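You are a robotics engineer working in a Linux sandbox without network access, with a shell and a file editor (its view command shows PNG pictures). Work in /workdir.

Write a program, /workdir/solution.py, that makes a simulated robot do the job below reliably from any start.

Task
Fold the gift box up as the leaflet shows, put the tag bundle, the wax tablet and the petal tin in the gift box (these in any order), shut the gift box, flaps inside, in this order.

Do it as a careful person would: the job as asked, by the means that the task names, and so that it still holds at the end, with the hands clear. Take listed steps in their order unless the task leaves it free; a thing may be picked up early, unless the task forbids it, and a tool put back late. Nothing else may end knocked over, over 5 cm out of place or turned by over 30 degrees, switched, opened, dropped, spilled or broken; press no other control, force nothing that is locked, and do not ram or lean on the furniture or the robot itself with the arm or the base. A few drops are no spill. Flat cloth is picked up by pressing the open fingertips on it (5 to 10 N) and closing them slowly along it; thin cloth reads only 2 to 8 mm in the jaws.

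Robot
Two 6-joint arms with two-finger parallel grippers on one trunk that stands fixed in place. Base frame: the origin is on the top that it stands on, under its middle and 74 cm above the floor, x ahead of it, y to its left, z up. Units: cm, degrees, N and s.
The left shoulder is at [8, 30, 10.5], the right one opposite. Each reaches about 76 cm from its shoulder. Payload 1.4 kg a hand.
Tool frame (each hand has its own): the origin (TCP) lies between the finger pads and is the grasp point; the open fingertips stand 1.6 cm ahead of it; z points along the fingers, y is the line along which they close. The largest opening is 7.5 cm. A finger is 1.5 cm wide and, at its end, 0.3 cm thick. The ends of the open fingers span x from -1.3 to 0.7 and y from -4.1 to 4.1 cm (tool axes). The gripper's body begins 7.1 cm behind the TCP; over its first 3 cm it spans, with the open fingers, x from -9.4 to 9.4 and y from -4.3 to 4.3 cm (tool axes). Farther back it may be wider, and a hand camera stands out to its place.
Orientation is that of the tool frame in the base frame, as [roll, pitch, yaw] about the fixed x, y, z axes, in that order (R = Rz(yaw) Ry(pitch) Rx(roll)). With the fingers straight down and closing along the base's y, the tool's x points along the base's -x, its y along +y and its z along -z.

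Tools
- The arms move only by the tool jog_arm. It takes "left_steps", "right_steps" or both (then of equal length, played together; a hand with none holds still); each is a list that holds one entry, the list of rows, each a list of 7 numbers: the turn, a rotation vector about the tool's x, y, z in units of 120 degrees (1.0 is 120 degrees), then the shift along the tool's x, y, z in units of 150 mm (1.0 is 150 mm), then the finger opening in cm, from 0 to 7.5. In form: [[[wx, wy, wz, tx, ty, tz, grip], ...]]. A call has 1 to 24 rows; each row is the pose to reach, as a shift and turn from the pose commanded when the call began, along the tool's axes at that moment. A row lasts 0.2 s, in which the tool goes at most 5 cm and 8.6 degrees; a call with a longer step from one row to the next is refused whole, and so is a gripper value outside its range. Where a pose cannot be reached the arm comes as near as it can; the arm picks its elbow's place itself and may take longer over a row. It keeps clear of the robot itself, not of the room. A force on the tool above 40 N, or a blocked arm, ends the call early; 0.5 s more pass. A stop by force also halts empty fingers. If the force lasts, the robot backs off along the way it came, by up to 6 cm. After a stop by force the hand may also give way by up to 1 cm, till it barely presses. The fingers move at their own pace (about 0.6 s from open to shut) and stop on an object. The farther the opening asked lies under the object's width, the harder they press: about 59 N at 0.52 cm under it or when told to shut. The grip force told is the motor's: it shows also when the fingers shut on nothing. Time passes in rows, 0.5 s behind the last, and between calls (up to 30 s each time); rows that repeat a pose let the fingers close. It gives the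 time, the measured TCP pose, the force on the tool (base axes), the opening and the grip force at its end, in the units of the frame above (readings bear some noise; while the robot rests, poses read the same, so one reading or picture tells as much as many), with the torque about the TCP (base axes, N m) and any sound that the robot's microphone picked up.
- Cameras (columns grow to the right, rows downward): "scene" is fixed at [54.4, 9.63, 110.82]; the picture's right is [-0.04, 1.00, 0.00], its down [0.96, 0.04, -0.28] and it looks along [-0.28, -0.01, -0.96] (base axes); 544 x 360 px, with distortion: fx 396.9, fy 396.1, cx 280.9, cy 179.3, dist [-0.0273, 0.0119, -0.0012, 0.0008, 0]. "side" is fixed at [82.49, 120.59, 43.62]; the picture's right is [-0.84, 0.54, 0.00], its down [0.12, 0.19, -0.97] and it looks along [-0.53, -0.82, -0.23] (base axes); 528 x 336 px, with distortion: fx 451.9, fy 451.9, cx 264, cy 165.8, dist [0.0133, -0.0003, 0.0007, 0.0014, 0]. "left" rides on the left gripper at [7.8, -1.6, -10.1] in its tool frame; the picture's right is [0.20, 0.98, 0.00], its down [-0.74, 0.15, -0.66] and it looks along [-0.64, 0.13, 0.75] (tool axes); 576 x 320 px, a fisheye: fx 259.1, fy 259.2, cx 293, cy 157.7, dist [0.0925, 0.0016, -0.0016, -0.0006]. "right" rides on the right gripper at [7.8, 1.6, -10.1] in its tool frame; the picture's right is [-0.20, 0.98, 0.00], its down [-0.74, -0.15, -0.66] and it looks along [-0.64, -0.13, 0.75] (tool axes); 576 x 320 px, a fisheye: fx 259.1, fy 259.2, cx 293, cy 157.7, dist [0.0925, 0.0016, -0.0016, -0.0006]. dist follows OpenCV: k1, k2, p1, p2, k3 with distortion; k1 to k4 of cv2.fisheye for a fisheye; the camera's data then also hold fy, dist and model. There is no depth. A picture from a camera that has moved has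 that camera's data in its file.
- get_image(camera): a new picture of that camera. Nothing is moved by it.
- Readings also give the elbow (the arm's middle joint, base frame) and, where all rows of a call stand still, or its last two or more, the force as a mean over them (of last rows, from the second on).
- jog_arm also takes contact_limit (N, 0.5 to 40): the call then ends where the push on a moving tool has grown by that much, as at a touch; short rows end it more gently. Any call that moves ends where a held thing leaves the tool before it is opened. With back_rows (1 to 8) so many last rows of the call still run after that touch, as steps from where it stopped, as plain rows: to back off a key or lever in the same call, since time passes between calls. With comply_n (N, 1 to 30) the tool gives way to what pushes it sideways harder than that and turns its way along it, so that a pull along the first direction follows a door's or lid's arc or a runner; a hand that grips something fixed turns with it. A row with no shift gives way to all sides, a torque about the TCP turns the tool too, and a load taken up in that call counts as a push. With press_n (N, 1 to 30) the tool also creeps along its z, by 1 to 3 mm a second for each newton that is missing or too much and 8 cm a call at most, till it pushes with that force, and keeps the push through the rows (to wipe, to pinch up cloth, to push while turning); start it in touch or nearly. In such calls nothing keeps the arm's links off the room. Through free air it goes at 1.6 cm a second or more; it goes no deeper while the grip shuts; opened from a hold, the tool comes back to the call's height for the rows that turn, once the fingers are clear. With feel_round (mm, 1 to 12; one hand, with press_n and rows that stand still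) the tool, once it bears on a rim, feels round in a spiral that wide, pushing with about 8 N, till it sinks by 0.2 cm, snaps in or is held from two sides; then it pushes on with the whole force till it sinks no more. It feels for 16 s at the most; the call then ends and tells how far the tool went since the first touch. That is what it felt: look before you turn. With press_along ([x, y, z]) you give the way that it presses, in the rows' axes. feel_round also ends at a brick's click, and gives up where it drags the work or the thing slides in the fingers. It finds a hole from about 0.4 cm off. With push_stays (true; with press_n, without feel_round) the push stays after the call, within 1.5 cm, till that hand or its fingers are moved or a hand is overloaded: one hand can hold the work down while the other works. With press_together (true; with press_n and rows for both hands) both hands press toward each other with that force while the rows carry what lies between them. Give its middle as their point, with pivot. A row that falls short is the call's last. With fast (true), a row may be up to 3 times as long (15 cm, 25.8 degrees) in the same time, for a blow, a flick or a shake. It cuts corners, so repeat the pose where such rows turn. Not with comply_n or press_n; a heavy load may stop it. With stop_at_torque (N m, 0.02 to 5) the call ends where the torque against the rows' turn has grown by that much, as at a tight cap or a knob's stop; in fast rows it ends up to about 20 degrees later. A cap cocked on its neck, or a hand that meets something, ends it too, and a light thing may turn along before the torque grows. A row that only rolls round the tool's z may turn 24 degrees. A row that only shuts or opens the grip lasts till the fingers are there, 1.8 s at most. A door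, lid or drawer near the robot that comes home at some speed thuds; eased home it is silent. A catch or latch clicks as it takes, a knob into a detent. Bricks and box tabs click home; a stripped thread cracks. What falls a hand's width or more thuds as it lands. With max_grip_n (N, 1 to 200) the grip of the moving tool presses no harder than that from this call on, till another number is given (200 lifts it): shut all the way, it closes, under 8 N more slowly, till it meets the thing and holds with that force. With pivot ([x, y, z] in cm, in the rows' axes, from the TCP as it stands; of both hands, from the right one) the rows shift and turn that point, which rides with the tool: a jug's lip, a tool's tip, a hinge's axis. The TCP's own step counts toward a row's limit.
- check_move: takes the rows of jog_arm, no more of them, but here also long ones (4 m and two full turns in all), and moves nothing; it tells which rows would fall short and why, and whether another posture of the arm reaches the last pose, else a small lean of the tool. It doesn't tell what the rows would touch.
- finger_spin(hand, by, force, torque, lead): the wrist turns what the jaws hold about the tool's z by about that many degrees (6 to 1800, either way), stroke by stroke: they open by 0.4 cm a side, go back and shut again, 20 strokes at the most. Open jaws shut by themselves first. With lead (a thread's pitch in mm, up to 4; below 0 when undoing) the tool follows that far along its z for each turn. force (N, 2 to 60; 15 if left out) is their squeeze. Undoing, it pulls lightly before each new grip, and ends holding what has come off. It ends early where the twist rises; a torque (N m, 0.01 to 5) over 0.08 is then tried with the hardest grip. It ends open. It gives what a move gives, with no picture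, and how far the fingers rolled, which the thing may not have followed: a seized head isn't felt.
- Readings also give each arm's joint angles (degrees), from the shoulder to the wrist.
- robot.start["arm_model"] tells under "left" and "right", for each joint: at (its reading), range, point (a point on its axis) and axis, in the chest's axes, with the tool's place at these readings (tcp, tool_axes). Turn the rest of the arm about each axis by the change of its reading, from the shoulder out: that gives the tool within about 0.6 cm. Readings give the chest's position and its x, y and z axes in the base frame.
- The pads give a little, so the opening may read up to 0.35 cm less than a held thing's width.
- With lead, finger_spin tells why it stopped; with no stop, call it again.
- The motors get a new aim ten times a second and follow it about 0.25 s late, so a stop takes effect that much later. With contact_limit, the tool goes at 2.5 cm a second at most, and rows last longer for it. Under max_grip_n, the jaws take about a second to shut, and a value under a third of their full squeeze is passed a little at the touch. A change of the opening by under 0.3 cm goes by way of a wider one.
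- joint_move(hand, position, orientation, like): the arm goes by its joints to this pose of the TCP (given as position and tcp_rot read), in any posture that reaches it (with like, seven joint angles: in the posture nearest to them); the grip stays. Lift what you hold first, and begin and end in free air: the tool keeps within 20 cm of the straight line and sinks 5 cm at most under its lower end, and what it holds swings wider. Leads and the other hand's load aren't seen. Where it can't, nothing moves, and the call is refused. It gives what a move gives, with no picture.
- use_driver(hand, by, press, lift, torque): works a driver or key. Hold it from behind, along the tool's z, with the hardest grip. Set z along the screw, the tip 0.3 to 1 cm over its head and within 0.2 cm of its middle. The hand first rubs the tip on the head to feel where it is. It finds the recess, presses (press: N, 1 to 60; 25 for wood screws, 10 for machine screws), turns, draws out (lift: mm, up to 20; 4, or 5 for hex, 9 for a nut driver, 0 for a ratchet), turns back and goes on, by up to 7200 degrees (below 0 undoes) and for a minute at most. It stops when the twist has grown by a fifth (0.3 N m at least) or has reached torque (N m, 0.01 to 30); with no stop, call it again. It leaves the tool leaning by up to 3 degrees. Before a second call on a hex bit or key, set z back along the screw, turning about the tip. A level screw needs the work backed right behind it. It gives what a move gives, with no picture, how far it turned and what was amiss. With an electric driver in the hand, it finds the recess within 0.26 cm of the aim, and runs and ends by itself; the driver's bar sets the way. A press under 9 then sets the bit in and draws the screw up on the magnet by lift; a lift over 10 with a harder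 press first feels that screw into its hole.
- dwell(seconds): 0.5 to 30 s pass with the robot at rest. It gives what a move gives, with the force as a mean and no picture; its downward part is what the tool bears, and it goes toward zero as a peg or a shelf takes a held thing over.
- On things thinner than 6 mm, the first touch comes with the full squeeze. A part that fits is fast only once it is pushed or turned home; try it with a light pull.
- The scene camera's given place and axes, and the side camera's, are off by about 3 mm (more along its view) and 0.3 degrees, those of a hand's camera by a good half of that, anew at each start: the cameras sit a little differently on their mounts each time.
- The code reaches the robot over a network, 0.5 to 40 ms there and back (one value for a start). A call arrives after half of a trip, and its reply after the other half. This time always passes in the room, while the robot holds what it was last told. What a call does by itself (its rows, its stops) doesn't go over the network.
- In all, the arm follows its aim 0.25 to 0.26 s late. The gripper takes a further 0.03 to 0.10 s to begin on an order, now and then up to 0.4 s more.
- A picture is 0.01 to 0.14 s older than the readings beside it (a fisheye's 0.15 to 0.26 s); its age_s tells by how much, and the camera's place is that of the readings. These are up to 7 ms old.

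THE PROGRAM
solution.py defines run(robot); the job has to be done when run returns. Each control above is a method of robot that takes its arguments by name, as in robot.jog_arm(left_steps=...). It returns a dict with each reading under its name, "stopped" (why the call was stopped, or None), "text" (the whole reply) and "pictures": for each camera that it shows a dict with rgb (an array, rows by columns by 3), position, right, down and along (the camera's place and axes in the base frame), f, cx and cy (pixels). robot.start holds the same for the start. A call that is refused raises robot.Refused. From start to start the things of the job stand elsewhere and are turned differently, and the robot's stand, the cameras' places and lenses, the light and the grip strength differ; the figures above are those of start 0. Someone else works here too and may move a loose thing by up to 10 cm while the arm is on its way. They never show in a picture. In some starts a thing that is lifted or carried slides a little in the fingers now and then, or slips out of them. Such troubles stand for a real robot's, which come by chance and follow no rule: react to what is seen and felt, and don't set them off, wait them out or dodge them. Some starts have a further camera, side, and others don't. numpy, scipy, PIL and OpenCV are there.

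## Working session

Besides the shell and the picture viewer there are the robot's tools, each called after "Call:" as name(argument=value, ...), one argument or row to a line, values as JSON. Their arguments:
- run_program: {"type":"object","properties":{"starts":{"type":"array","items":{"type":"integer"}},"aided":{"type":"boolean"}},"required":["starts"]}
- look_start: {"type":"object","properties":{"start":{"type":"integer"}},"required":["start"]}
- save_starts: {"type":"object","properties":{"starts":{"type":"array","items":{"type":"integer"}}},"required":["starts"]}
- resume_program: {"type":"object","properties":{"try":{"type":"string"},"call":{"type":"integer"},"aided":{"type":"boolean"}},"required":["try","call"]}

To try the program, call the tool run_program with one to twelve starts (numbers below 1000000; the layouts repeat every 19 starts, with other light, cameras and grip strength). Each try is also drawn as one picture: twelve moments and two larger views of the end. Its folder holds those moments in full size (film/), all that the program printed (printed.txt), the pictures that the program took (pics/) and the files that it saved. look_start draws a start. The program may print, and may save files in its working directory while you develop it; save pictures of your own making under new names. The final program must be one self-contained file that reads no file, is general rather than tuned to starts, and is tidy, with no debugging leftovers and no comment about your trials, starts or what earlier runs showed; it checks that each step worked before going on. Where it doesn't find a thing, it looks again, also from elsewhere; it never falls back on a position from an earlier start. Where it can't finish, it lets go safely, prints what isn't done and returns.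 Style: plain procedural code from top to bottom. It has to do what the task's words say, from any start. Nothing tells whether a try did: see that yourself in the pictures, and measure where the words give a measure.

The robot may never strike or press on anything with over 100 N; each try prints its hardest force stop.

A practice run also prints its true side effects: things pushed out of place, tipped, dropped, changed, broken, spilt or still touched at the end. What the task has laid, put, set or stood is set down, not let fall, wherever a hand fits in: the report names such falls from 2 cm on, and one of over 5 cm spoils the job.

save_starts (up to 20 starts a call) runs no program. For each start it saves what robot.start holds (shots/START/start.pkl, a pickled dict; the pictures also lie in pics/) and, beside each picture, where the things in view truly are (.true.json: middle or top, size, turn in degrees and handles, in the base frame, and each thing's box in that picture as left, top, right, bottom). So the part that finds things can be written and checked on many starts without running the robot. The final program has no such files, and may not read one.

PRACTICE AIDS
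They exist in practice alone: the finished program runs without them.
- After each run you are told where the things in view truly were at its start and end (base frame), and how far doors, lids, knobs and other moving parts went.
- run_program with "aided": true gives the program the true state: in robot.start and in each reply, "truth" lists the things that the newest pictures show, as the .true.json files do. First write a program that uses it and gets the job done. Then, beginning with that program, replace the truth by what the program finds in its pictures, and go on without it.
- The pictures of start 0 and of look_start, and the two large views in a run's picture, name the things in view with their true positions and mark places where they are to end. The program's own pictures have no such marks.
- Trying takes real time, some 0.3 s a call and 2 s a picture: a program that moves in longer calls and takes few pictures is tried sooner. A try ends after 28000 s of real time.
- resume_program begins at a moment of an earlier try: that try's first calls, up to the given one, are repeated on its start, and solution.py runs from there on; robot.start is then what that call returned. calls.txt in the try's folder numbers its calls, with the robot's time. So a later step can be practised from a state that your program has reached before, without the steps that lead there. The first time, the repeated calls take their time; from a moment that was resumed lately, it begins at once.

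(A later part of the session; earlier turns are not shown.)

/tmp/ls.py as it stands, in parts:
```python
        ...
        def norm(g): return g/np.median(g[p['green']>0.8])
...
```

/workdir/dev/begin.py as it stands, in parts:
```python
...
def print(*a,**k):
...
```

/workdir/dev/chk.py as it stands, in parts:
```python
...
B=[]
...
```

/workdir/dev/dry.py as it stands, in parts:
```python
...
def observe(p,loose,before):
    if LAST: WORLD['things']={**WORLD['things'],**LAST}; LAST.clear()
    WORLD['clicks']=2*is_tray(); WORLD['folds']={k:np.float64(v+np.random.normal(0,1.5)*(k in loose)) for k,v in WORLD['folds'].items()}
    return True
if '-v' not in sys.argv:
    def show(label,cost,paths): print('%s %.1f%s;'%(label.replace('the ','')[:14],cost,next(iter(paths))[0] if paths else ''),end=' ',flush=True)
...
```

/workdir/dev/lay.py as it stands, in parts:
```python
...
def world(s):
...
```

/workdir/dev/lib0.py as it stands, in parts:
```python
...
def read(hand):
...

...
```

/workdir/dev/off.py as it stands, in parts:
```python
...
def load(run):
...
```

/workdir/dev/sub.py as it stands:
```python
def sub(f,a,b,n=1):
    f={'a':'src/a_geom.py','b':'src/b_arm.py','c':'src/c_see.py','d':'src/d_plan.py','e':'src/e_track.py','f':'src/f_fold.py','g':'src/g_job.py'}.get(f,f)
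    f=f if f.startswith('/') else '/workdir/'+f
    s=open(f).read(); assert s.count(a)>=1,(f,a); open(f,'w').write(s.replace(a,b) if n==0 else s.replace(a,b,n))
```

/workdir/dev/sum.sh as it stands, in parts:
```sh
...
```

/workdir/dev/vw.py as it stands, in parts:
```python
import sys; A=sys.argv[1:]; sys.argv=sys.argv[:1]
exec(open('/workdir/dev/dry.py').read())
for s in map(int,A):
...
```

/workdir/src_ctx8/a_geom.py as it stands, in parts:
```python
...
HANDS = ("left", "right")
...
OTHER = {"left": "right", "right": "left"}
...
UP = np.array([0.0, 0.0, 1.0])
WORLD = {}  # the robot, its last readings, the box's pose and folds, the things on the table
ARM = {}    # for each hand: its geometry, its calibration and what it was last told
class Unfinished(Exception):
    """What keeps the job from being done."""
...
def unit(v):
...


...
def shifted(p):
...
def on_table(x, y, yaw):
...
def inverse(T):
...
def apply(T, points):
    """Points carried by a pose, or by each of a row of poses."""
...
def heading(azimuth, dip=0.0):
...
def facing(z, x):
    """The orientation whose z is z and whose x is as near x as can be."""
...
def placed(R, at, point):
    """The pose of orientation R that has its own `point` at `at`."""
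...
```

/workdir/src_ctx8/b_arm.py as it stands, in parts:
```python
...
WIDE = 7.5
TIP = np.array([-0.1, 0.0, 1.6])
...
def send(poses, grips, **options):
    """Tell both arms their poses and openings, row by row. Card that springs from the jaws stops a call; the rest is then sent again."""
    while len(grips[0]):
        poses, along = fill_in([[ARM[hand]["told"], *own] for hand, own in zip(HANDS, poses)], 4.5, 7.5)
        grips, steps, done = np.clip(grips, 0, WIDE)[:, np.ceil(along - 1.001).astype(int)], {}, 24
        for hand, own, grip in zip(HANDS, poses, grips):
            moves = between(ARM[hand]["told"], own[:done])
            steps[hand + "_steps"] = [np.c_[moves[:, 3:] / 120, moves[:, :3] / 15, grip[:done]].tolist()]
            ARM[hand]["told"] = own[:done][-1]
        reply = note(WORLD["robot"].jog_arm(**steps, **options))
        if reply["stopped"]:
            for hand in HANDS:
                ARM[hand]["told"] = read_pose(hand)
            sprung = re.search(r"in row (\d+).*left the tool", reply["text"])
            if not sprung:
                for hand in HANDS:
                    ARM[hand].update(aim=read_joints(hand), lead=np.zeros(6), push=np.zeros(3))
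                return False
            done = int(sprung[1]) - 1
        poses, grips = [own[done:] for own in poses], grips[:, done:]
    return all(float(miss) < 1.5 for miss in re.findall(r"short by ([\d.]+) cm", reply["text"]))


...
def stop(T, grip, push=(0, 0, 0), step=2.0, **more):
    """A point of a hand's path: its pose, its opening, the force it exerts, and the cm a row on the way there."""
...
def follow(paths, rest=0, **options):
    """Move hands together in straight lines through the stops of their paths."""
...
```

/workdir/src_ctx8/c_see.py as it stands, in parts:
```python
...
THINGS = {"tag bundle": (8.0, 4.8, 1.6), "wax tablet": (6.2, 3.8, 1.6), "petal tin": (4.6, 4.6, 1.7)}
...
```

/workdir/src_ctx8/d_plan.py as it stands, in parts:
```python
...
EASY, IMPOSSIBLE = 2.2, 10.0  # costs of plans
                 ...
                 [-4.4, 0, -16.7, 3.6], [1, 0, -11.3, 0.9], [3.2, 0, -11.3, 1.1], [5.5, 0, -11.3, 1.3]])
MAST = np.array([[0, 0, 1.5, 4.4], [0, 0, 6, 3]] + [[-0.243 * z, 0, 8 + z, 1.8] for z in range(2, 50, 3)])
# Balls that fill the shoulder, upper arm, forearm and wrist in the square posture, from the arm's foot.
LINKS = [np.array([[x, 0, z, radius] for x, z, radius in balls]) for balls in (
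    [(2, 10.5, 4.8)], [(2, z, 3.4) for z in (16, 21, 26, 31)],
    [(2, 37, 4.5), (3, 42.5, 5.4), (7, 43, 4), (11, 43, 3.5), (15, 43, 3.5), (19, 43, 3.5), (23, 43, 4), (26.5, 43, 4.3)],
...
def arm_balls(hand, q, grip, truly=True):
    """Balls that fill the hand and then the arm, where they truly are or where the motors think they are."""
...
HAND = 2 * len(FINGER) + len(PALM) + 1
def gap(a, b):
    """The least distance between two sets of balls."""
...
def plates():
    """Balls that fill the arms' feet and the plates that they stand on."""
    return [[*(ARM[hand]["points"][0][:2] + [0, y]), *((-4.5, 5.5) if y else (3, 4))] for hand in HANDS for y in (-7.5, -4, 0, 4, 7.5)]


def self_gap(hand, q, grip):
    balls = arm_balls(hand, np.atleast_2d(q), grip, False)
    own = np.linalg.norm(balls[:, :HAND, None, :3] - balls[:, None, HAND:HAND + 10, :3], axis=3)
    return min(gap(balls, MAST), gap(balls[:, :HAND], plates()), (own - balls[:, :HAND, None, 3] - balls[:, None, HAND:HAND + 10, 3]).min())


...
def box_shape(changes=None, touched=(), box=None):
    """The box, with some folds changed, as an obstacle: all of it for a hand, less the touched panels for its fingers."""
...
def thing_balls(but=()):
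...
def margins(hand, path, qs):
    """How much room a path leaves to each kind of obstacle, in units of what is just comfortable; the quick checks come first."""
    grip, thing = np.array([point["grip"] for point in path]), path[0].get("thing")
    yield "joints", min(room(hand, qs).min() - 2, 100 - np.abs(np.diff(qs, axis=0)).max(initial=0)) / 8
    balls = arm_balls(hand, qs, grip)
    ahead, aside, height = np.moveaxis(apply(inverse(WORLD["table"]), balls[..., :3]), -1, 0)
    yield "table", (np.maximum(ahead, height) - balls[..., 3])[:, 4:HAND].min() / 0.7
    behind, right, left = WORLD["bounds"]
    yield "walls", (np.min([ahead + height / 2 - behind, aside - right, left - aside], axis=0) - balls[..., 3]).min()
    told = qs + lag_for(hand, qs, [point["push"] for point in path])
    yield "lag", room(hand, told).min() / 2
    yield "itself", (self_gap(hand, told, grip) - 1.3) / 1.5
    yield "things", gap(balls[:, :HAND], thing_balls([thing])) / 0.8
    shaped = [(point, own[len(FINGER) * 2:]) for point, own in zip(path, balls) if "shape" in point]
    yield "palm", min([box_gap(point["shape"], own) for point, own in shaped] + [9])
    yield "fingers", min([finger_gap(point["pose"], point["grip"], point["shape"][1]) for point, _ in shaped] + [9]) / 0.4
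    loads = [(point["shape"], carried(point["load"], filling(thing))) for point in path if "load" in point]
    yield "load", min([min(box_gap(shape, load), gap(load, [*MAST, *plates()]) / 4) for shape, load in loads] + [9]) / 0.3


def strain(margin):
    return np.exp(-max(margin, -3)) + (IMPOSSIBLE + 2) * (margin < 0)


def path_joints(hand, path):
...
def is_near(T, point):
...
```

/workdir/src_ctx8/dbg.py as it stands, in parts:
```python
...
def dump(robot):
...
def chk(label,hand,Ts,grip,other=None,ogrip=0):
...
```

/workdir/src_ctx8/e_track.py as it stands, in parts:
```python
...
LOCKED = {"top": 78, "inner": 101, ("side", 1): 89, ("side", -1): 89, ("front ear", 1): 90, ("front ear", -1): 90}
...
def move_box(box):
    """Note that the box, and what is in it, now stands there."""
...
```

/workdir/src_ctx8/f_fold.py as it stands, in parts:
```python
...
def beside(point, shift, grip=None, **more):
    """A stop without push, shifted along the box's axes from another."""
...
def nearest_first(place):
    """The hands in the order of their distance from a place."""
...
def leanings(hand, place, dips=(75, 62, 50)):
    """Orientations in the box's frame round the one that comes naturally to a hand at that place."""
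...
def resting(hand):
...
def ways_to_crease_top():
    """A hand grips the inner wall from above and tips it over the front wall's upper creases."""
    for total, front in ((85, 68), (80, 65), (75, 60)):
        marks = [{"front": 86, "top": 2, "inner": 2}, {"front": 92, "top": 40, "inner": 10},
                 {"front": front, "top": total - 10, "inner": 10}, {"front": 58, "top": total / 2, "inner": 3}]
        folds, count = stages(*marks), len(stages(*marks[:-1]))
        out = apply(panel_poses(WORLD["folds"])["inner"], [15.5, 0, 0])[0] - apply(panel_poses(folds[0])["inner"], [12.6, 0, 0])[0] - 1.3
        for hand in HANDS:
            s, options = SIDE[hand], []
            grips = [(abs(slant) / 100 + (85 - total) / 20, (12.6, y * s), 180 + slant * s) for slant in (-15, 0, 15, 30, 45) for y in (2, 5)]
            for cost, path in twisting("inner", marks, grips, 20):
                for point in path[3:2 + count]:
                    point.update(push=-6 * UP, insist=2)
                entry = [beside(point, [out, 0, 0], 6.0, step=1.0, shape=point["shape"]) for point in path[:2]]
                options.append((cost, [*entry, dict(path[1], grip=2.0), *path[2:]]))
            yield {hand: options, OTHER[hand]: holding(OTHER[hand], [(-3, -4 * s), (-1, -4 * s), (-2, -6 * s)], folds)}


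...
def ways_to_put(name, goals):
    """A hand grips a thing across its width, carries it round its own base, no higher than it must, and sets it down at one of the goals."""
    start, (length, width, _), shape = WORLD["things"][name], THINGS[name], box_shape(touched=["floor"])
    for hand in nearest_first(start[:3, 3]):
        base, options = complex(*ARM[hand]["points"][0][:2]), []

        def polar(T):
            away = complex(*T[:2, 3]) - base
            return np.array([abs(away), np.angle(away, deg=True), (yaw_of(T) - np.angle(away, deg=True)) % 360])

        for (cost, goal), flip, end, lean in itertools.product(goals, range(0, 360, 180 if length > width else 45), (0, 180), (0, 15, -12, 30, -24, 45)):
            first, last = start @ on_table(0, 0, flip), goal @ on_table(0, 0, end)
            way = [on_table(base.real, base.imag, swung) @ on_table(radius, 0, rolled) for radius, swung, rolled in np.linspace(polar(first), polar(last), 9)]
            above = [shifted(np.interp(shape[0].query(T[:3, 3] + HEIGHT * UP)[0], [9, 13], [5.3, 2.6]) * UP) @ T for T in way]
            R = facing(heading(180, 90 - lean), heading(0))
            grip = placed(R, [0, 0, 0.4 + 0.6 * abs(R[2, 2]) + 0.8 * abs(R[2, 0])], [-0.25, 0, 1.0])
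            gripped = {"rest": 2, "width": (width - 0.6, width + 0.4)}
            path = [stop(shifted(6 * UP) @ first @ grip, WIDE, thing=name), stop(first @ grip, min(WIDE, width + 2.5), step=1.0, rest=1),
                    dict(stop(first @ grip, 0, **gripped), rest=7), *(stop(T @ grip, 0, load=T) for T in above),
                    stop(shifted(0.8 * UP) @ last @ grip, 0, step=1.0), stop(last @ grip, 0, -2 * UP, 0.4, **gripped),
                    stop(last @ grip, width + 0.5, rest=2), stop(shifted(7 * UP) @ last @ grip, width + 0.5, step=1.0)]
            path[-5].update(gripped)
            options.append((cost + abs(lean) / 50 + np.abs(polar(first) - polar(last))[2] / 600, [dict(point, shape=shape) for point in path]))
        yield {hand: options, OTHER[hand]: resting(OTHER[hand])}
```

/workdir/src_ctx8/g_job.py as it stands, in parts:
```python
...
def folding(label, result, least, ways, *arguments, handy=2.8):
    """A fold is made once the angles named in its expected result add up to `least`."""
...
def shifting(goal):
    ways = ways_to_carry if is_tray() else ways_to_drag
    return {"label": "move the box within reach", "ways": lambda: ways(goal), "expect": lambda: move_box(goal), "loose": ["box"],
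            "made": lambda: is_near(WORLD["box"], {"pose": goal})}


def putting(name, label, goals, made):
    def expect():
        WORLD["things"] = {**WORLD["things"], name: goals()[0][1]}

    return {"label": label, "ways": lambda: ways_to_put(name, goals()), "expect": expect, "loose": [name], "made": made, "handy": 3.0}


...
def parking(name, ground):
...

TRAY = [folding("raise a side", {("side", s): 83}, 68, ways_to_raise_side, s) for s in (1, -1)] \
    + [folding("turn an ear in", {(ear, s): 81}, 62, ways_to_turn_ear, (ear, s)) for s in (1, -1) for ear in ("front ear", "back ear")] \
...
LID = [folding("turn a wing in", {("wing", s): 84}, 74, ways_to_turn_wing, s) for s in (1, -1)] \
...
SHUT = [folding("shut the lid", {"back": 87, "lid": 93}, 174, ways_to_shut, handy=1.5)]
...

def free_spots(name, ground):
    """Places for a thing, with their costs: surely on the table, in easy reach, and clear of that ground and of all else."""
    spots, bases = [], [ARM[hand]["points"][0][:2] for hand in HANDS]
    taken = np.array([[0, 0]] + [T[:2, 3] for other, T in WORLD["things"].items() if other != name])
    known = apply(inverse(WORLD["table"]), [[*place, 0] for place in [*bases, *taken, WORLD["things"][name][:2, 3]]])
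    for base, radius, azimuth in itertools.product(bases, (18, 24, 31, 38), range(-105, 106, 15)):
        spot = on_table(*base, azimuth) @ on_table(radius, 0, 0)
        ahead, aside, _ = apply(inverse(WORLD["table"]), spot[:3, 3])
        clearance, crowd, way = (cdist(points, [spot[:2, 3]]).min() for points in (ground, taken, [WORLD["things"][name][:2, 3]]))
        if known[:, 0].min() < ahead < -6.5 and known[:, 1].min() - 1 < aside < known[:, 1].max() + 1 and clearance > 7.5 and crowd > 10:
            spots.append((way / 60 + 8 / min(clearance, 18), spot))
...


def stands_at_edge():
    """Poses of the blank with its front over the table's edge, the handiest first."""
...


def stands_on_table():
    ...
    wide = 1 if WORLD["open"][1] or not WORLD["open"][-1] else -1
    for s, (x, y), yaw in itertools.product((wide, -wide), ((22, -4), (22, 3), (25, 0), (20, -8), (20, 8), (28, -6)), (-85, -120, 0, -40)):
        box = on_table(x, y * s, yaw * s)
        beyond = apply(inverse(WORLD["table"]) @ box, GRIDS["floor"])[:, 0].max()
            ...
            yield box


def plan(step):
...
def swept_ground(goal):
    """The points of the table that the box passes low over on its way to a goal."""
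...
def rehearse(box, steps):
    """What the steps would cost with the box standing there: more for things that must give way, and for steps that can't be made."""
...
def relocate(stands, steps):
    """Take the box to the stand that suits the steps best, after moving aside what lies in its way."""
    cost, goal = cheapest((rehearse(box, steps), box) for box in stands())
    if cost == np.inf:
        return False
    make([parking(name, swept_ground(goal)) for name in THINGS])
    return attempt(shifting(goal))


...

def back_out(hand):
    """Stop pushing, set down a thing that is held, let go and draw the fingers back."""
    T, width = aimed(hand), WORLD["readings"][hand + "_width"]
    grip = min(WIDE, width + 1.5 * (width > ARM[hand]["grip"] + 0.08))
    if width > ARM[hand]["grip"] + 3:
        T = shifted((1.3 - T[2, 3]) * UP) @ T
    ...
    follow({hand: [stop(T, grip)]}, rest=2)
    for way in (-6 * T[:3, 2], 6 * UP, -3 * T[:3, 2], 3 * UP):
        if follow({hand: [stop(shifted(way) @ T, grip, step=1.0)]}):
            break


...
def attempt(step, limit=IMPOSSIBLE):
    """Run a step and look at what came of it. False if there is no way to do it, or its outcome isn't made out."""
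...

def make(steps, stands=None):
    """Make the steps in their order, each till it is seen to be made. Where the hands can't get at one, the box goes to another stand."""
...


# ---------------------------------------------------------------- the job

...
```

```bash
cd /workdir && V=2 A=280 B=418 W=150 dev/sum.sh 048_start0 | sed -E 's/box\([^)]*\) ?//' | awk 'NR<=22 || NR>(total-0)' total=1000 | head -24; echo ...; V=2 A=330 B=418 W=150 dev/sum.sh 048_start0 | sed -E 's/ERR box\([^)]*\) ?//' | tail -52
```

```text
== 048_start0
[285] see .87 slr(-.1 .2 .3) sll(-.0 .2 -.3) ERR IW 8/41 WT 41/5
[287] 4: FW=91 WT=7 IW=46 | r tip(7.2 -2.0 6.6) d(-.2 -.2 -.1) F(9 4 3) w5.00
[288] 5: FE+=104 FE-=105 FW=92 WT=13 IW=62 | r tip(6.3 -2.0 6.1) d(.3 -.1 .2) F(10 3 4) w4.96
[289] 6: FE+=107 FE-=108 WT=17 IW=80 | r tip(5.5 -1.9 5.0) d(.3 -.1 .2) F(8 2 8) w4.96
[290] 7: FE-=106 IW=83 | r tip(5.3 -1.9 4.7) d(.1 -.1 .9) F(5 -2 18) w4.52
[291] 8: FE+=106 WT=16 IW=85 | r tip(4.9 -2.0 4.5) d(-.1 -.1 1.7) F(3 -2 23) w3.72
[292] 9: FE-=105 IW=87 | r tip(4.6 -2.2 4.0) d(-.6 -.3 2.1) F(-1 -4 27) w3.01
[293] 10: FW=90 WT=29 IW=127 | r tip(5.2 -2.0 .4) d(-.3 -.1 -1.0) F(-0 -1 10) w2.27
[294] 11: WT=34 IW=128 | r tip(5.3 -1.9 .5) d(-.3 -.0 -.6) F(-7 -6 1) w1.89
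[295] 12: WT=52 IW=124 | r tip(5.8 -2.0 .6) d(-.2 -.1 -.6) F(-4 -1 -5) w0.99
[296] 13: WT=56 IW=122 | r tip(5.7 -1.8 .7) d(.1 .1 -.5) F(6 2 -4) w0.97
[297] 14: WT=58 | r tip(5.9 -1.9 .6) d(-.5 -.1 -.6) F(-8 -4 -5) w0.85
[298] 15: | r tip(5.8 -1.7 .8) d(-.2 .1 -.4) F(4 3 -5) w0.90
[299] 16: WT=57 | r tip(5.8 -2.1 .3) d(-.2 -.3 -.4) F(2 3 13) w0.99
 [300] stopped in row 3 (right hand): held thing left tool; commanded pose is now measured one
[301] 17: WT=59 IW=120 | r tip(5.7 -2.2 .1) d(-.4 -.4 -.4) F(-4 -0 18) w0.93
[302] 18: | r tip(5.7 -1.8 .6) d(-.2 -.0 -.0) F(6 4 3) w0.93
[303] 19: FW=86 WT=43 IW=97 | r tip(4.6 -1.8 .7) d(-.1 -.0 -.4) F(7 4 2) w3.61
 [304] stopped in row 2 (right hand): held thing left tool; commanded pose is now measured one
[305] 20: FW=90 WT=47 IW=122 | r tip(5.5 -2.0 .6) d(-.1 -.2 -.5) F(-7 -4 -4) w1.57
[306] 21: WT=57 | r tip(5.9 -2.0 .6) d(-.1 -.2 -.6) F(-9 -4 0) w0.84
...
[340] 5: | l tip(3.3 2.3 3.3) d(-.2 .2 -.6) F(1 -0 -5) w6.47
[341] 6: box(-.2 -.1 .5) FW=80 WT=36 IW=82 | l tip(5.2 2.3 3.0) d(-.1 .3 -.8) F(-7 1 1) w4.63
[342] 7: box(-.1 -.1 .5) FW=83 WT=1 IW=117 | l tip(5.1 2.3 2.7) d(.0 .3 -.1) F(4 -0 7) w4.14
[343] 8: box(-.1 -.1 .3) WT=-0 IW=118 | l tip(5.1 2.4 2.7) d(-.2 .3 .7) F(-0 -0 12) w4.11
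[344] 9: | l tip(4.9 2.1 2.7) d(-.6 .0 1.2) F(-3 3 11) w4.11
[345] 10: | l tip(5.1 2.3 2.7) d(-.6 .2 1.6) F(-6 3 14) w4.09
[346] 11: | l tip(5.3 2.3 2.7) d(-.8 .2 1.5) F(-11 3 5) w4.09
 FAILED
[357] see FW,WT,IW .95 FW=53 WT=25 IW=59 sll(-.0 .0 .3) slr(.1 -.1 .1) IW 59/70 WT 25/13
[357] lock inner wall: box(-.1 -.1 -.2) FW=53 WT=13 IW=70
PLAN lock inner wall 2.13 | r az90 dip54 cam-90 palm .7 fingers 1.0 | l az-37 dip62 cam-169 | gap 2.8
[362] see .97 slr(-.0 .2 .3) sll(-.1 -.1 .1) IW 58/70 WT 25/13
[364] 4: FW=75 WT=24 IW=86 | r tip(5.9 -1.9 5.2) d(-.8 -.0 -.3) F(7 3 2) w5.00
[365] 5: FW=70 WT=18 IW=72 | r tip(5.2 -2.1 3.8) d(-.6 -.2 -.7) F(7 3 3) w5.03
[366] 6: FW=72 | r tip(5.1 -2.6 3.0) d(-.1 -.7 -1.5) F(7 4 1) w5.03
[367] 7: | r tip(5.3 -2.7 2.7) d(.2 -.8 -1.1) F(7 3 1) w4.63
[368] 8: box(-.1 -.1 -.1) FW=67 IW=80 | r tip(5.9 -2.6 2.3) d(1.0 -.7 -.5) F(6 0 5) w4.10
[369] 9: box(-.1 -.2 -.1) FW=65 IW=81 | r tip(6.0 -2.6 2.2) d(.9 -.8 .3) F(2 -1 7) w4.06
[370] 10: box(-.1 -.2 -.1) FW=60 WT=21 IW=84 | r tip(6.4 -2.5 2.0) d(1.0 -.7 .6) F(-2 -5 7) w4.06
[371] 11: FW=59 IW=85 | r tip(6.5 -2.5 2.0) d(.9 -.5 .9) F(-4 -12 5) w4.06
[372] 12: FW=52 IW=92 | r tip(7.1 -2.7 1.7) d(1.2 -.7 .5) F(-7 -4 2) w4.06
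 FAILED
[383] see FW,WT,IW .95 FW=56 WT=18 IW=71 slr(.1 .1 .5) sll(-.2 .1 -.2) 
[383] lock inner wall: box(-.1 -.3 -.4) FW=53 WT=18 IW=71
PLAN lock inner wall 2.04 | l az-90 dip54 cam90 joints .8 palm .9 fingers 1.1 | r az14 dip50 cam-84 | gap 3.9
[388] see .95 sll(-.2 -.0 -.2) slr(.1 .0 .0) 
[390] 4: box(-.2 -.1 .8) FW=73 WT=23 IW=82 | l tip(6.3 .1 5.1) d(-.6 .1 -.3) F(8 -2 1) w4.96
[391] 5: box(-.2 -.1 .8) FW=81 WT=26 IW=90 | l tip(5.0 .2 3.8) d(-1.0 .2 -.5) F(8 -3 3) w4.96
[392] 6: box(-.2 -.1 .8) FW=66 WT=18 IW=71 | l tip(5.4 .6 2.8) d(.1 .6 -1.6) F(8 -3 1) w4.97
[393] 7: box(-.2 -.1 .8) | l tip(5.7 .6 2.5) d(.5 .6 -1.3) F(9 -3 1) w4.58
[394] 8: box(-.2 -.1 .8) WT=16 IW=66 | l tip(6.1 .4 2.2) d(1.1 .4 -.6) F(8 -2 3) w3.70
[395] 9: box(-.2 -.1 .8) FW=72 WT=12 IW=54 | l tip(6.1 .4 1.8) d(.8 .4 -.1) F(2 -0 4) w3.01
 [396] stopped in row 1 (left hand): held thing left tool; commanded pose is now measured one
[397] 10: box(-.2 -.1 .8) WT=10 IW=46 | l tip(6.5 .2 2.0) d(1.0 .3 .6) F(1 0 3) w2.31
 [398] stopped in row 1 (left hand): held thing left tool; commanded pose is now measured one
[399] 11: box(-.2 -.1 .8) FW=73 WT=8 IW=36 | l tip(6.5 -.1 2.3) d(.8 -.1 1.2) F(5 3 6) w1.72
[400] 12: box(-.2 -.1 .8) FW=89 WT=4 IW=2 | l tip(6.1 -.1 3.0) d(.0 -.1 1.7) F(-5 3 4) w0.26
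 FAILED
 [409] stopped in row 16 (left hand): held thing left tool; commanded pose is now measured one
 [410] heard: thud
 resync left [-.22 -.4 1.48 1.78 .66 2.61]
 share .13
 share .31
 share .30
 share .28
[413] see UNSEEN FW,WT,IW .15 sll(-.3 .1 -.3) slr(-.0 -.6 -.6) 
 resync left [-.18 -.93 -.19 1.6 -.36 -.45]
 resync left [-.1 .56 .62 -2.35 1.41 -1.04]
 share .00
 share .10
 share .11
 share .17
```

```bash
cd /workdir && export OMP_NUM_THREADS=1 OPENBLAS_NUM_THREADS=1 && cat > /tmp/e.py <<'E'
exec(open('/workdir/dev/sub.py').read())
sub('d','MAST = np.array([[0, 0, 1.5, 4.4], [0, 0, 6, 3]] + [[-0.243 * z, 0, 8 + z, 1.8] for z in range(2, 50, 3)])',
 'MAST = np.array([[0, 0, 1.5, 4.7], [0, 0, 6, 3.2]] + [[-0.243 * z, 0, 8 + z, 1.5] for z in range(2, 50, 3)])')
sub('d','[(2, 10.5, 4.8)], [(2, z, 3.4) for z in (16, 21, 26, 31)],','[(2, 10, 4.2)], [(2, z, 3.5) for z in (16, 21, 26, 31)],')
sub('d','*((-4.5, 5.5) if y else (3, 4))]','*((-4, 5.5) if y else (3, 4.8))]')
sub('d','''    balls = arm_balls(hand, np.atleast_2d(q), grip, False)
    own =''','''    """The least gap between an arm and the rest of the robot; the balls of its camera and links are taken as snug."""
    balls = arm_balls(hand, np.atleast_2d(q), grip, False)
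    balls[:, HAND - 5:, 3] -= 0.5
    balls[:, HAND + 10:, 3] -= 1
    own =''')
sub('d','''    yield "itself", (self_gap(hand, told, grip) - 1.3) / 1.5''','''    yield "itself", (self_gap(hand, told, np.maximum(grip, np.r_[0, grip[:-1]])) - 1.4) / 1.5''')
sub('d','''    return np.exp(-max(margin, -3)) + (IMPOSSIBLE + 2) * (margin < 0)''','''    return np.exp(-max(margin, -3)) + (np.exp(-10 * margin) if margin > 0 else IMPOSSIBLE + 2)''')
sub('f','''            gripped = {"rest": 2, "width": (width - 0.6, width + 0.4)}
''','''            tight, gripped = width - 1.2, {"rest": 2, "width": (width - 0.6, width + 0.4)}
''')
sub('f','''dict(stop(first @ grip, 0, **gripped), rest=7), *(stop(T @ grip, 0, load=T) for T in above),
                    stop(shifted(0.8 * UP) @ last @ grip, 0, step=1.0), stop(last @ grip, 0, -2 * UP, 0.4, **gripped),''',
'''dict(stop(first @ grip, tight, **gripped), rest=7), *(stop(T @ grip, tight, load=T) for T in above),
                    stop(shifted(0.8 * UP) @ last @ grip, tight, step=1.0), stop(last @ grip, tight, -2 * UP, 0.4, **gripped),''')
sub('f','''    """A hand grips the inner wall from above and tips it over the front wall's upper creases."""''',
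'''    """A hand grips the inner wall from above and tips it over. It pushes inward and down, so that the lower of the two creases gives."""''')
sub('f','''                for point in path[3:2 + count]:
                    point.update(push=-6 * UP, insist=2)
''','''                for point, fold in zip(path[2:], folds[:count]):
                    push = [np.interp(fold["front"], [75, 88], [0.5, 6]), 0, np.interp(fold["top"], [2, 30], [2, 6])]
                    point.update(push=-WORLD["box"][:3, :3] @ push, insist=2)
''')
sub('f','dict(path[1], grip=2.0), *path[2:]]))','dict(path[1], grip=2.0, push=-3 * WORLD["box"][:3, 0]), *path[2:]]))')
sub('b','''    """Tell both arms their poses and openings, row by row. Card that springs from the jaws stops a call; the rest is then sent again."""
    while len(grips[0]):''','''    """Tell both arms their poses and openings, row by row.
    Card that springs from the jaws stops a call, and so may a joint that sticks; the rest is then sent again."""
    reasons = "left the tool|was blocked;"
    while len(grips[0]):''')
sub('b','''            sprung = re.search(r"in row (\\d+).*left the tool", reply["text"])
            if not sprung:''','''            passing = re.search(r"in row (\\d+).*(%s)" % reasons, reply["text"])
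            if not passing:''')
sub('b','''            done = int(sprung[1]) - 1
''','''            done, reasons = int(passing[1]) - 1, "left the tool"
''')
sub('g','''    grip = min(WIDE, width + 1.5 * (width > ARM[hand]["grip"] + 0.08))
    if width > ARM[hand]["grip"] + 3:''','''    grip = min(WIDE, width + 1.5 * (width > ARM[hand]["grip"] + 0.04))
    if thing and width > ARM[hand]["grip"] + 0.4:''')
sub('g','def back_out(hand):','def back_out(hand, thing):')
sub('g','''    for way in (-6 * T[:3, 2], 6 * UP, -3 * T[:3, 2], 3 * UP):
        if follow({hand: [stop(shifted(way) @ T, grip, step=1.0)]}):
            break''','''    for way in (-5 * T[:3, 2], 5 * UP, -3 * T[:3, 2], 3 * UP):
        if follow({hand: [stop(shifted(way) @ T, grip, step=1.0), stop(shifted(1.5 * way + 2 * UP) @ T, WIDE, step=1.0)]}):
            break''')
sub('g','            back_out(hand)','            back_out(hand, paths[hand][0].get("thing"))')
E
python3 /tmp/e.py && cat > /tmp/b2.py <<'E'
__name__='x'
exec(open('/workdir/dev/chk.py').read())
print(np.percentile([self_gap(h,(a+b)/2,7.5) for a,b,g,k in B],[0,5,25,50,75,90,95,100]))
E
python3 /tmp/b2.py
cat > dev/smap.py <<'E'
exec(open('/workdir/dev/lay.py').read())
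world(2); WORLD['things']={}; out={}
for st in TRAY: st['expect']()
F0={**WORLD['folds'],**LOCKED}; bw=int(sys.argv[1])
for yaw in range(-135,1,15):
  for x in (18,21,23.5):
    for y in range(-16,9,4):
        WORLD['box']=on_table(x,y,yaw); WORLD['folds']={**F0,'back':bw}; c=[]
        for st in LID+SHUT:
            c.append(plan(st)[0]); st['expect']()
        out[x,y,yaw]=c
  pickle.dump(out,open('/tmp/smap%d.pkl'%bw,'wb'))
E
(timeout 3000 python3 dev/smap.py 34 >/tmp/sm1.txt 2>&1 &) ; (timeout 3000 python3 dev/smap.py 48 >/tmp/sm2.txt 2>&1 &); sleep 240; cat /tmp/sm1.txt; python3 -c "
import pickle;print(len(pickle.load(open('/tmp/smap34.pkl','rb'))))"
```

```text
[-0.92  0.33  0.82  1.23  1.61  2.03  2.39  4.16]
105
```

```bash
cd /workdir && while pgrep -f smap.py >/dev/null; do sleep 5; done; cat > /tmp/m.py <<'E'
import pickle,numpy as np
A,B=(pickle.load(open('/tmp/smap%d.pkl'%b,'rb')) for b in (34,48))
M={k:np.maximum(A[k],B[k]) for k in A}
for l,f in (('W+',lambda c:c[0]),('W-',lambda c:c[1]),('flap',lambda c:c[2]),('shut',lambda c:c[3]),('WW',lambda c:max(c[:2])),('W-F',lambda c:max(c[1:3])),('all3',lambda c:max(c[:3]))):
    R=sorted(M,key=lambda k:f(M[k])); print(l,sum(f(M[k])<10 for k in M),' '.join('(%g,%d,%d)%.1f'%(*k,f(M[k])) for k in R[:14] if f(M[k])<10))
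E
python3 /tmp/m.py
```

```text
W+ 58 (23.5,-8,-45)1.6 (23.5,-12,-45)1.6 (21,-4,-60)1.6 (23.5,-8,-60)1.6 (23.5,-4,-60)1.7 (23.5,-4,-45)1.7 (21,-8,-60)1.7 (23.5,-12,-60)1.7 (23.5,-12,-75)1.7 (18,-8,-60)1.7 (23.5,-8,-75)1.8 (23.5,-16,-45)1.8 (23.5,0,-60)1.8 (23.5,-16,-75)1.8
W- 22 (23.5,-12,-105)1.7 (23.5,-16,-105)1.7 (23.5,-8,-90)1.7 (21,-12,-105)1.8 (23.5,-4,-90)1.8 (21,-16,-105)1.9 (21,-8,-90)2.1 (18,-8,-105)2.1 (18,-12,-105)2.1 (23.5,-8,-105)2.2 (23.5,-12,-90)2.2 (18,-16,-120)2.3 (18,-12,-120)2.3 (23.5,-4,-75)2.5
flap 82 (23.5,-12,-135)1.6 (23.5,-4,-135)1.6 (23.5,-8,-135)1.6 (21,-8,-135)1.6 (21,-4,-135)1.6 (23.5,0,-135)1.6 (21,0,-135)1.7 (21,-12,-135)1.7 (23.5,4,-120)1.7 (18,-4,-135)1.7 (18,-8,-135)1.7 (23.5,-16,-135)1.8 (18,0,-135)1.8 (23.5,0,-120)1.8
shut 59 (23.5,-8,-90)0.6 (23.5,-12,-105)0.7 (23.5,-8,-105)0.8 (23.5,-12,-90)0.8 (23.5,-4,-90)0.8 (21,-8,-90)0.8 (21,-12,-105)1.0 (21,-12,-90)1.0 (23.5,-8,-75)1.0 (23.5,-16,-105)1.1 (23.5,-12,-75)1.1 (21,-8,-60)1.1 (23.5,-16,-90)1.1 (23.5,0,-90)1.1
WW 9 (23.5,-12,-90)2.5 (23.5,-4,-75)2.5 (23.5,4,-60)2.6 (21,-8,-90)2.6 (23.5,-8,-90)2.8 (23.5,-16,-90)2.9 (18,-8,-90)2.9 (21,4,-60)3.2 (23.5,-4,-90)3.2
W-F 13 (23.5,-8,-105)2.2 (23.5,-12,-105)2.3 (18,-12,-120)2.3 (18,-16,-120)2.4 (21,-16,-120)2.6 (23.5,-16,-105)2.6 (21,-12,-105)2.7 (21,-8,-105)2.7 (21,-16,-105)2.8 (18,-8,-105)2.8 (18,-12,-105)3.1 (21,-12,-120)3.3 (18,-16,-105)3.7
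all3 0 
```

```bash
cd /workdir && cat >> /tmp/m.py <<'E'
print('y=-16..8; blocks: W+ W- flap shut')
for x in (21,23.5):
  for yaw in range(-135,-29,15):
    print(x,'%4d'%yaw,' | '.join(' '.join('%2d'%(10*M[x,y,yaw][j]) if M[x,y,yaw][j]<9.9 else ' .' for y in range(-16,9,4)) for j in range(4)))
E
python3 /tmp/m.py | tail -17
```

```text
y=-16..8; blocks: W+ W- flap shut
21 -135  .  .  .  .  .  .  . |  .  .  .  .  .  .  . | 19 16 16 16 16 19 25 |  .  .  .  .  . 27  .
21 -120  .  .  .  .  .  .  . | 25 32  .  .  .  .  . | 20 21 21 20 19 20 22 |  .  .  .  .  .  . 25
21 -105  .  .  .  .  .  .  . | 19 18 27  .  .  .  . | 28 26 22 21 23 26 32 | 17  9 13  .  . 17 27
21  -90 24 25 26 27 36  .  . |  .  . 21  .  .  .  . |  .  .  .  .  .  .  . | 16  9  8 16  .  .  .
21  -75 19 18 18 20 21 26  . |  .  .  .  .  .  .  . |  .  .  .  .  .  .  . | 13 13 12  .  .  .  .
21  -60 19 18 16 16 21 31  . |  .  .  .  .  . 31  . |  .  .  .  .  .  .  . | 25 18 11  .  .  .  .
21  -45 28 22 28 19  .  .  . |  .  .  .  .  .  .  . |  .  .  .  .  .  .  . |  .  . 23 42  .  .  .
21  -30 29  .  .  .  .  .  . |  .  .  .  .  .  .  . |  .  .  . 34 44  .  . |  .  .  . 29  .  .  .
23.5 -135  .  .  .  .  .  .  . |  .  .  .  .  .  .  . | 17 15 15 15 16 18 21 |  .  .  .  .  . 25  .
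23.5 -120  .  .  .  .  .  .  . |  .  .  .  .  .  .  . | 20 21 21 18 18 17 20 | 13 15  .  .  . 22 21
23.5 -105  .  .  .  .  .  .  . | 17 17 22  .  .  .  . | 26 22 21 22 19 21 31 | 10  6  7 11 12 13 16
23.5  -90 24 24 27 32  .  .  . | 28 22 17 18  .  .  . |  .  .  .  .  .  .  . | 11  7  6  7 11 14  .
23.5  -75 17 17 17 20 21 26  . |  .  .  . 25  .  .  . |  .  .  .  .  .  .  . | 11 10 10 16  .  .  .
23.5  -60 18 16 16 16 17 23  . |  .  .  .  .  . 26  . |  .  .  .  .  .  .  . | 20 13 11  .  .  .  .
23.5  -45 17 16 16 16  .  .  . |  .  .  .  .  .  .  . |  .  .  .  .  .  .  . |  . 26 18  .  .  .  .
23.5  -30 19  .  .  .  .  .  . |  .  .  .  .  .  .  . |  .  . 33 31 47  .  . |  .  .  . 27  .  .  .
```

```bash
cd /workdir && export OMP_NUM_THREADS=1 OPENBLAS_NUM_THREADS=1 && cat > /tmp/e.py <<'E'
exec(open('/workdir/dev/sub.py').read())
sub('g','''    for s, (x, y), yaw in itertools.product((wide, -wide), ((22, -4), (22, 3), (25, 0), (20, -8), (20, 8), (28, -6)), (-85, -120, 0, -40)):
''','''    handy = [(23, -9, -90), (22, -11, -103), (21, -8, -90), (23, -4, -82), (22, -3, -120), (22, -5, -65), (19, -9, -105), (22, 4, -60)]
    others = list(itertools.product((20, 25), (-7, 0, 7), (0, -40, -85, -120)))
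    for s, (x, y, yaw) in [(s, stand) for stands in (handy, others) for s in (wide, -wide) for stand in stands]:
''')
sub('dev/dry.py','''    return True
if '-v\'''','''    if 'back' in loose and WORLD['folds']['lid']<50: WORLD['folds']['back']=np.random.uniform(33,50)
    if 'box' in loose: move_box(WORLD['box']@on_table(*np.random.normal(0,[.35,.35,.8])))
    return True
if '-v\'''')
E
python3 /tmp/e.py; cat > dev/dryall.sh <<'E'
#!/bin/bash
export OMP_NUM_THREADS=1 OPENBLAS_NUM_THREADS=1; cd /workdir; mkdir -p /tmp/dry; rm -f /tmp/dry/*
echo ${@:-$(seq 0 18)} | tr ' ' '\n' | xargs -P2 -I{} sh -c 'python3 dev/dry.py {} > /tmp/dry/{}.txt 2>&1'
E
chmod +x dev/dryall.sh; dev/dryall.sh 13 11 18 12 15 5 2; cat > dev/drysum.sh <<'E'
for f in $(ls /tmp/dry/*.txt | sort -V); do grep -v '^==' $f | sed -E 's/ +rehearse.*//' | tr -d '\n' | sed -E 's/(raise a side|turn an ear in|raise front wa|crease front w|lock inner wal) [012]\.[0-9][lr]; //g; s/move box withi/mv/g; s/turn a wing in/W/g; s/turn flap in/F/g; s/raise back wal/B/g; s/ bundle?| tablet?| tin ?//g; s/Done: the gift.*shut\./DONE /' | cut -c1-${W:-420}; echo; done
E
sh dev/drysum.sh
```

```text
raise a side inf;move tag 1.6r; mv 0.9l; B 1.8l; W inf;mv 0.5r; W 2.1l; W 1.7l; F inf;mv 0.4r; F 2.4l; put tag 2.3r; put wax inf;move wax inf; Not done: could not move the wax aside.RESULT 2 75s 254

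raise a side inf;move wax 1.6r; mv 0.4l; B 1.7l; W inf;mv 0.7r; W 2.1l; W 1.5l; F 2.6l; put tag 2.8l; put wax 1.3r; put petal inf;mv 0.9r; put petal 1.1l; shut lid inf;mv 0.5r; shut lid 0.7l; DONE RESULT 5 68s 305

raise a side inf;move wax 1.5r; mv 0.4l; B 1.7l; W inf;move tag inf; Not done: could not move the tag aside.RESULT 11 65s 190

raise a side inf;mv 0.3l; turn an ear in inf;mv 1.8l; turn an ear in 3.5l;mv 1.7l; B 2.1l; W 2.4r; W 1.6r; F 2.3l; put tag inf;mv 0.8l; put tag 1.2r; put wax 1.1r; put petal inf; put petal inf; Not done: could not put the petalin.RESULT 12 102s 274

raise a side inf;move petal1.6l; mv 0.9l; B 1.7l; W inf;mv 0.5r; W 2.2l; W 1.7l; F inf;mv 0.4r; F 2.7l; put tag inf; put tag inf; Not done: could not put the tag in.RESULT 13 87s 246

raise a side inf;mv 0.4l; B 1.8l; W inf;move tag 1.7r; move wax 16.0l; Not done: could not move the wax aside.RESULT 15 90s 192

raise a side inf;move petal1.5l; mv 0.8l; B 1.7l; W inf;mv 0.5r; W 2.1l; W 1.6l; F 3.2l;mv 0.4r; F 2.1l; put tag 2.6r; put wax 1.2r; put petal inf;mv 1.0r; put petal 1.0l; shut lid inf;mv 0.4r; shut lid 0.7l; DONE RESULT 18 86s 313
```

```bash
cd /workdir && export OMP_NUM_THREADS=1 OPENBLAS_NUM_THREADS=1 && cat > /tmp/p.py <<'E'
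exec(open('/workdir/dev/lay.py').read())
for s in range(19):
  world(s)
  for name,start in WORLD['things'].items():
    length,width,_=THINGS[name]; R_=[]
    for hand in HANDS:
      for flip,lean in itertools.product(range(0,360,180 if length>width else 30),(0,15,-12,30,-24,45,55)):
        first=start@on_table(0,0,flip); R=facing(heading(180,90-lean),heading(0))
        grip=placed(R,[0,0,0.4+0.6*abs(R[2,2])+0.8*abs(R[2,0])],[-0.25,0,1.0])
        p=[stop(shifted(4*UP)@first@grip,width+2.5,thing=name),stop(first@grip,width+2.5)]
        qs=path_joints(hand,p); m=dict(margins(hand,p,qs)); R_.append((sum(map(strain,m.values())),hand[0],flip,lean,m,qs[1]))
    R_.sort(key=lambda r:r[0])
    if R_[0][0]>0.6:
        print(s,name,start[:2,3],np.round(WORLD['bounds']),'n',sum(r[0]<10 for r in R_))
        for c,h,f,l,m,q in R_[:3]: print('    %.1f'%c,h,f,l,' '.join('%s %.1f'%kv for kv in m.items() if kv[1]<1.2),q.astype(int))
print(ARM['right']['range'].T)
E
python3 /tmp/p.py
```

```text
0 tag bundle [ 12.6 -19.4] [-43. -46.  89.] n 4
    1.3 r 180 -12 itself 0.2 [ 34 -12 144  58  82  40]
    1.3 r 180 -24 itself 0.2 [ 28   0 139  62  76  32]
    1.3 r 180 0 itself 0.1 [ 43 -24 148  56  89  50]
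2 wax tablet [ 0.9 -9.8] [-44. -39. 105.] n 3
    1.6 l 180 -12 itself 0.1 [86 37 81 65 78 70]
    1.9 l 180 -24 joints 0.9 itself 0.1 [82 43 75 70 68 64]
    2.3 l 0 30 joints 0.7 itself 0.0 [  90   36   80   72   61 -108]
7 tag bundle [  2.4 -47.6] [-43. -61.  89.] n 9
    0.6 r 0 -12 itself 0.9 [-76 -12 143  52 101 -75]
    0.6 r 180 -12 itself 0.7 [-123   -5  137   54   79   57]
    0.6 r 180 15 itself 0.8 [-99 -17 142  53 104  80]
11 tag bundle [ 14.6 -21.1] [-39. -39.  93.] n 3
    0.7 l 0 30 itself 0.5 [ 76  42  70  42  70 -37]
    0.7 l 0 45 itself 0.5 [ 72  34  91  18  59 -35]
    1.5 r 180 -24 itself 0.2 [ 53   7 131  65  93  -7]
12 petal tin [-0.7 21.2] [-57. -63.  79.] n 1
    2.4 l 180 -24 itself 0.0 [160  -3 142  62 103 -31]
    13.3 l 210 -24 itself -0.0 [146   2 136  64  97 -17]
    13.4 l 210 -12 itself -0.2 [142 -10 142  60  94 -21]
13 tag bundle [  6.2 -45. ] [-39. -58.  89.] n 0
    14.4 r 0 -12 itself -0.6 things 0.8 [-119  -23  150   55   78   79]
    14.5 r 0 -24 itself -0.5 things 0.9 [-131  -15  150   55   67   65]
    14.6 r 180 30 itself -0.6 things 0.7 [-109  -25  148   57   59  -90]
18 tag bundle [ 13.8 -47.8] [-39. -61.  89.] n 1
    1.4 r 0 15 itself 0.1 [-66 -18 143  40  90   0]
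    14.2 r 0 0 walls -0.7 [-66  -2 131  50  89   0]
    15.1 r 0 30 itself -1.0 [-66 -36 155  31  90   0]
[[-148.  -70.    2.  -88.    2. -118.]
 [ 173.  118.  175.   88.  178.  118.]]
```

```bash
cd /workdir && export OMP_NUM_THREADS=1 OPENBLAS_NUM_THREADS=1 && cat > /tmp/e.py <<'E'
exec(open('/workdir/dev/sub.py').read())
s=open('/workdir/src/g_job.py').read()
a=s.index('def free_spots'); b=s.index('def stands_at_edge')
s=s[:a]+'''def is_free(name, spot, ground):
    """Whether a spot for a thing is surely on the table, and clear of that ground and of all else."""
    taken = [0 * UP] + [T[:3, 3] for other, T in WORLD["things"].items() if other != name]
    known = apply(inverse(WORLD["table"]), [*taken, WORLD["things"][name][:3, 3], *(ARM[hand]["points"][0] for hand in HANDS)])
    ahead, aside, _ = apply(inverse(WORLD["table"]), spot[:3, 3])
    return known[:, 0].min() < ahead < -6.5 and known[:, 1].min() - 1 < aside < known[:, 1].max() + 1 \\
        and cdist(ground, [spot[:2, 3]]).min() > 7.5 and cdist(taken, [spot[:3, 3]]).min() > 9.5


def cramp(spot):
    """How many cm nearer to the mast or an arm's foot a spot is than a hand would like."""
    return max(0, 15 - np.linalg.norm(spot[:2, 3]), *(22 - np.linalg.norm(spot[:2, 3] - ARM[hand]["points"][0][:2]) for hand in HANDS))


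def free_spots(name, ground):
    """The best few spots to take a thing to, clear of that ground, with their costs."""
    spots = [on_table(*ARM[hand]["points"][0][:2], azimuth) @ on_table(radius, 0, 0)
             for hand, radius, azimuth in itertools.product(HANDS, (18, 24, 31, 38), range(-105, 106, 15))]
    spots = [(np.linalg.norm((spot - WORLD["things"][name])[:2, 3]) / 60 + 8 / min(cdist(ground, [spot[:2, 3]]).min(), 18), spot)
             for spot in spots if cramp(spot) < 4.1 and is_free(name, spot, ground)]
    return sorted(spots, key=lambda spot: spot[0])[:8]


def open_spots(name):
    """The best few spots near a thing where a hand has more room, with their costs."""
    start, ground = WORLD["things"][name], swept_ground(WORLD["box"])
    spots = [(way, shifted(way * heading(azimuth)) @ start) for way in (4, 7, 11) for azimuth in range(0, 360, 20)]
    spots = [(way / 20 + cramp(spot) / 4, spot) for way, spot in spots if cramp(spot) < cramp(start) - 2 and is_free(name, spot, ground)]
    return sorted(spots, key=lambda spot: spot[0])[:6]


'''+s[b:]
a=s.index('def make('); b=s.index('# ---------------------------------------------------------------- the job')
s=s[:a]+'''def get_at(steps, stands, limit):
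    """Attempt the first of the steps. Where that would cost more than the limit, its thing is slid into the open first, or the box moved."""
    for _ in range(3):
        if attempt(steps[0], limit):
            return True
        if not any(attempt(sliding(name)) for name in THINGS if name in steps[0]["loose"]):
            break
    for _ in range(2):
        relocate(stands, steps)
        if attempt(steps[0]):
            return True
    return False


def make(steps, stands=list):
    """Make the steps in their order, each till it is seen to be made."""
    tries = [0] * len(steps)
    while due := [k for k, step in enumerate(steps) if not step["made"]()]:
        step, tries[due[0]] = steps[due[0]], tries[due[0]] + 1
        if tries[due[0]] > 4 or not get_at([steps[k] for k in due], stands, step["handy"] if tries[due[0]] == 1 else IMPOSSIBLE):
            raise Unfinished("could not " + step["label"])


'''+s[b:]
open('/workdir/src/g_job.py','w').write(s)
sub('g','''    if cost == np.inf:
        return False
    make([parking(name, swept_ground(goal)) for name in THINGS])
    return attempt(shifting(goal))''','''    if cost < np.inf:
        make([parking(name, swept_ground(goal)) for name in THINGS])
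        attempt(shifting(goal))''')
sub('g','''"loose": ["box"],
            "made": lambda: is_near(WORLD["box"], {"pose": goal})}''','''"loose": ["box"],
            "made": lambda: is_near(WORLD["box"], {"pose": goal})}''')
sub('g','''def putting(name, label, goals, made):''','''def putting(name, label, goals, made, ways=ways_to_put):''')
sub('g','lambda: ways_to_put(name, goals())','lambda: ways(name, goals())')
sub('g','''TRAY = [folding("raise a side"''','''def sliding(name):
    return putting(name, "slide the %s into the open" % name, lambda: open_spots(name), lambda: True, ways_to_slide)


TRAY = [folding("raise a side"''')
sub('d','gap(load, [*MAST, *plates()]) / 4','gap(load, [*MAST, *thing_balls([thing])]) / 4')
open('/workdir/src/f_fold.py','a').write('''

def ways_to_slide(name, goals):
    """The shut fingertips press lightly on a thing and draw it along the table to one of the goals."""
    start, shape = WORLD["things"][name], box_shape()
    for hand in nearest_first(start[:3, 3]):
        options = []
        for (cost, goal), R in itertools.product(goals, leanings(hand, apply(inverse(WORLD["box"]), start[:3, 3]), (115, 100, 80, 60))):
            way = unit((goal - start)[:3, 3])
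            touch = placed(WORLD["box"][:3, :3] @ R, apply(start, THINGS[name][2] * UP) - 0.5 * way, TIP)
            drawn = [stop(T @ inverse(start) @ touch, 0, 2.5 * way - 7 * UP, 0.7, load=T) for T in np.linspace(start, goal, 4)[1:]]
            path = [stop(touch, 0, step=1.0), stop(touch, 0, -7 * UP, rest=0), *drawn, dict(drawn[-1], push=-7 * UP, rest=1), stop(drawn[-1]["pose"], 0)]
            options.append((cost, [dict(point, shape=shape) for point in [beside(path[0], 5 * UP, thing=name), *path, beside(path[-1], 5 * UP)]]))
        yield {hand: options, OTHER[hand]: resting(OTHER[hand])}
''')
E
python3 /tmp/e.py; dev/dryall.sh 13 11 12 15 2 0; sh dev/drysum.sh
```

```text
raise a side inf;mv 0.3l; B 1.4l; W 2.0l; W inf;move tag inf; slide tag bund 1.9r; move tag inf; slide tag bund inf; move tag inf; move tag inf; Not done: could not move the tag aside.RESULT 0 50s 201

raise a side inf;move tag 1.6r; mv 0.9l; B 1.8l; W inf;mv 0.5r; W 2.1l; W 1.6l; F inf;mv 0.4r; F 2.3l; put tag 1.6r; put wax inf; slide wax tabl inf;move wax inf; slide wax tabl inf; move wax inf; move wax inf; Not done: could not move the wax aside.RESULT 2 82s 256

raise a side inf;move wax 1.6r; mv 0.4l; B 1.7l; W inf;mv 0.5r; W 2.1l; W 1.6l; F inf;move tag inf; slide tag bund 2.1r; move tag inf; slide tag bund 0.6r; move tag inf; slide tag bund inf; move tag inf; move tag inf; Not done: could not move the tag aside.RESULT 11 75s 238

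raise a side inf;mv 0.3l; turn an ear in 2.8l;mv 1.3l; turn an ear in 3.5l; B 2.2l; W 2.6r; W 1.4r; F 2.7l; put tag inf; slide tag bund inf;mv inf; put tag inf;mv inf; put tag inf; Not done: could not put the tag in.RESULT 12 68s 236

raise a side inf;move petal1.6l; mv 0.9l; B 1.7l; W inf;mv 0.5r; W 2.2l; W 1.9l; F inf;mv 0.4r; F 2.7l; put tag inf; slide tag bund inf; put tag inf; put tag inf; Not done: could not put the tag in.RESULT 13 93s 246

raise a side inf;mv 0.4l; B 1.8l; W 2.6l; W inf;move tag 2.4r; move wax 16.1l; slide wax tabl 1.4r; move wax inf; slide wax tabl inf; move wax inf; move wax inf; Not done: could not move the wax aside.RESULT 15 93s 209
```

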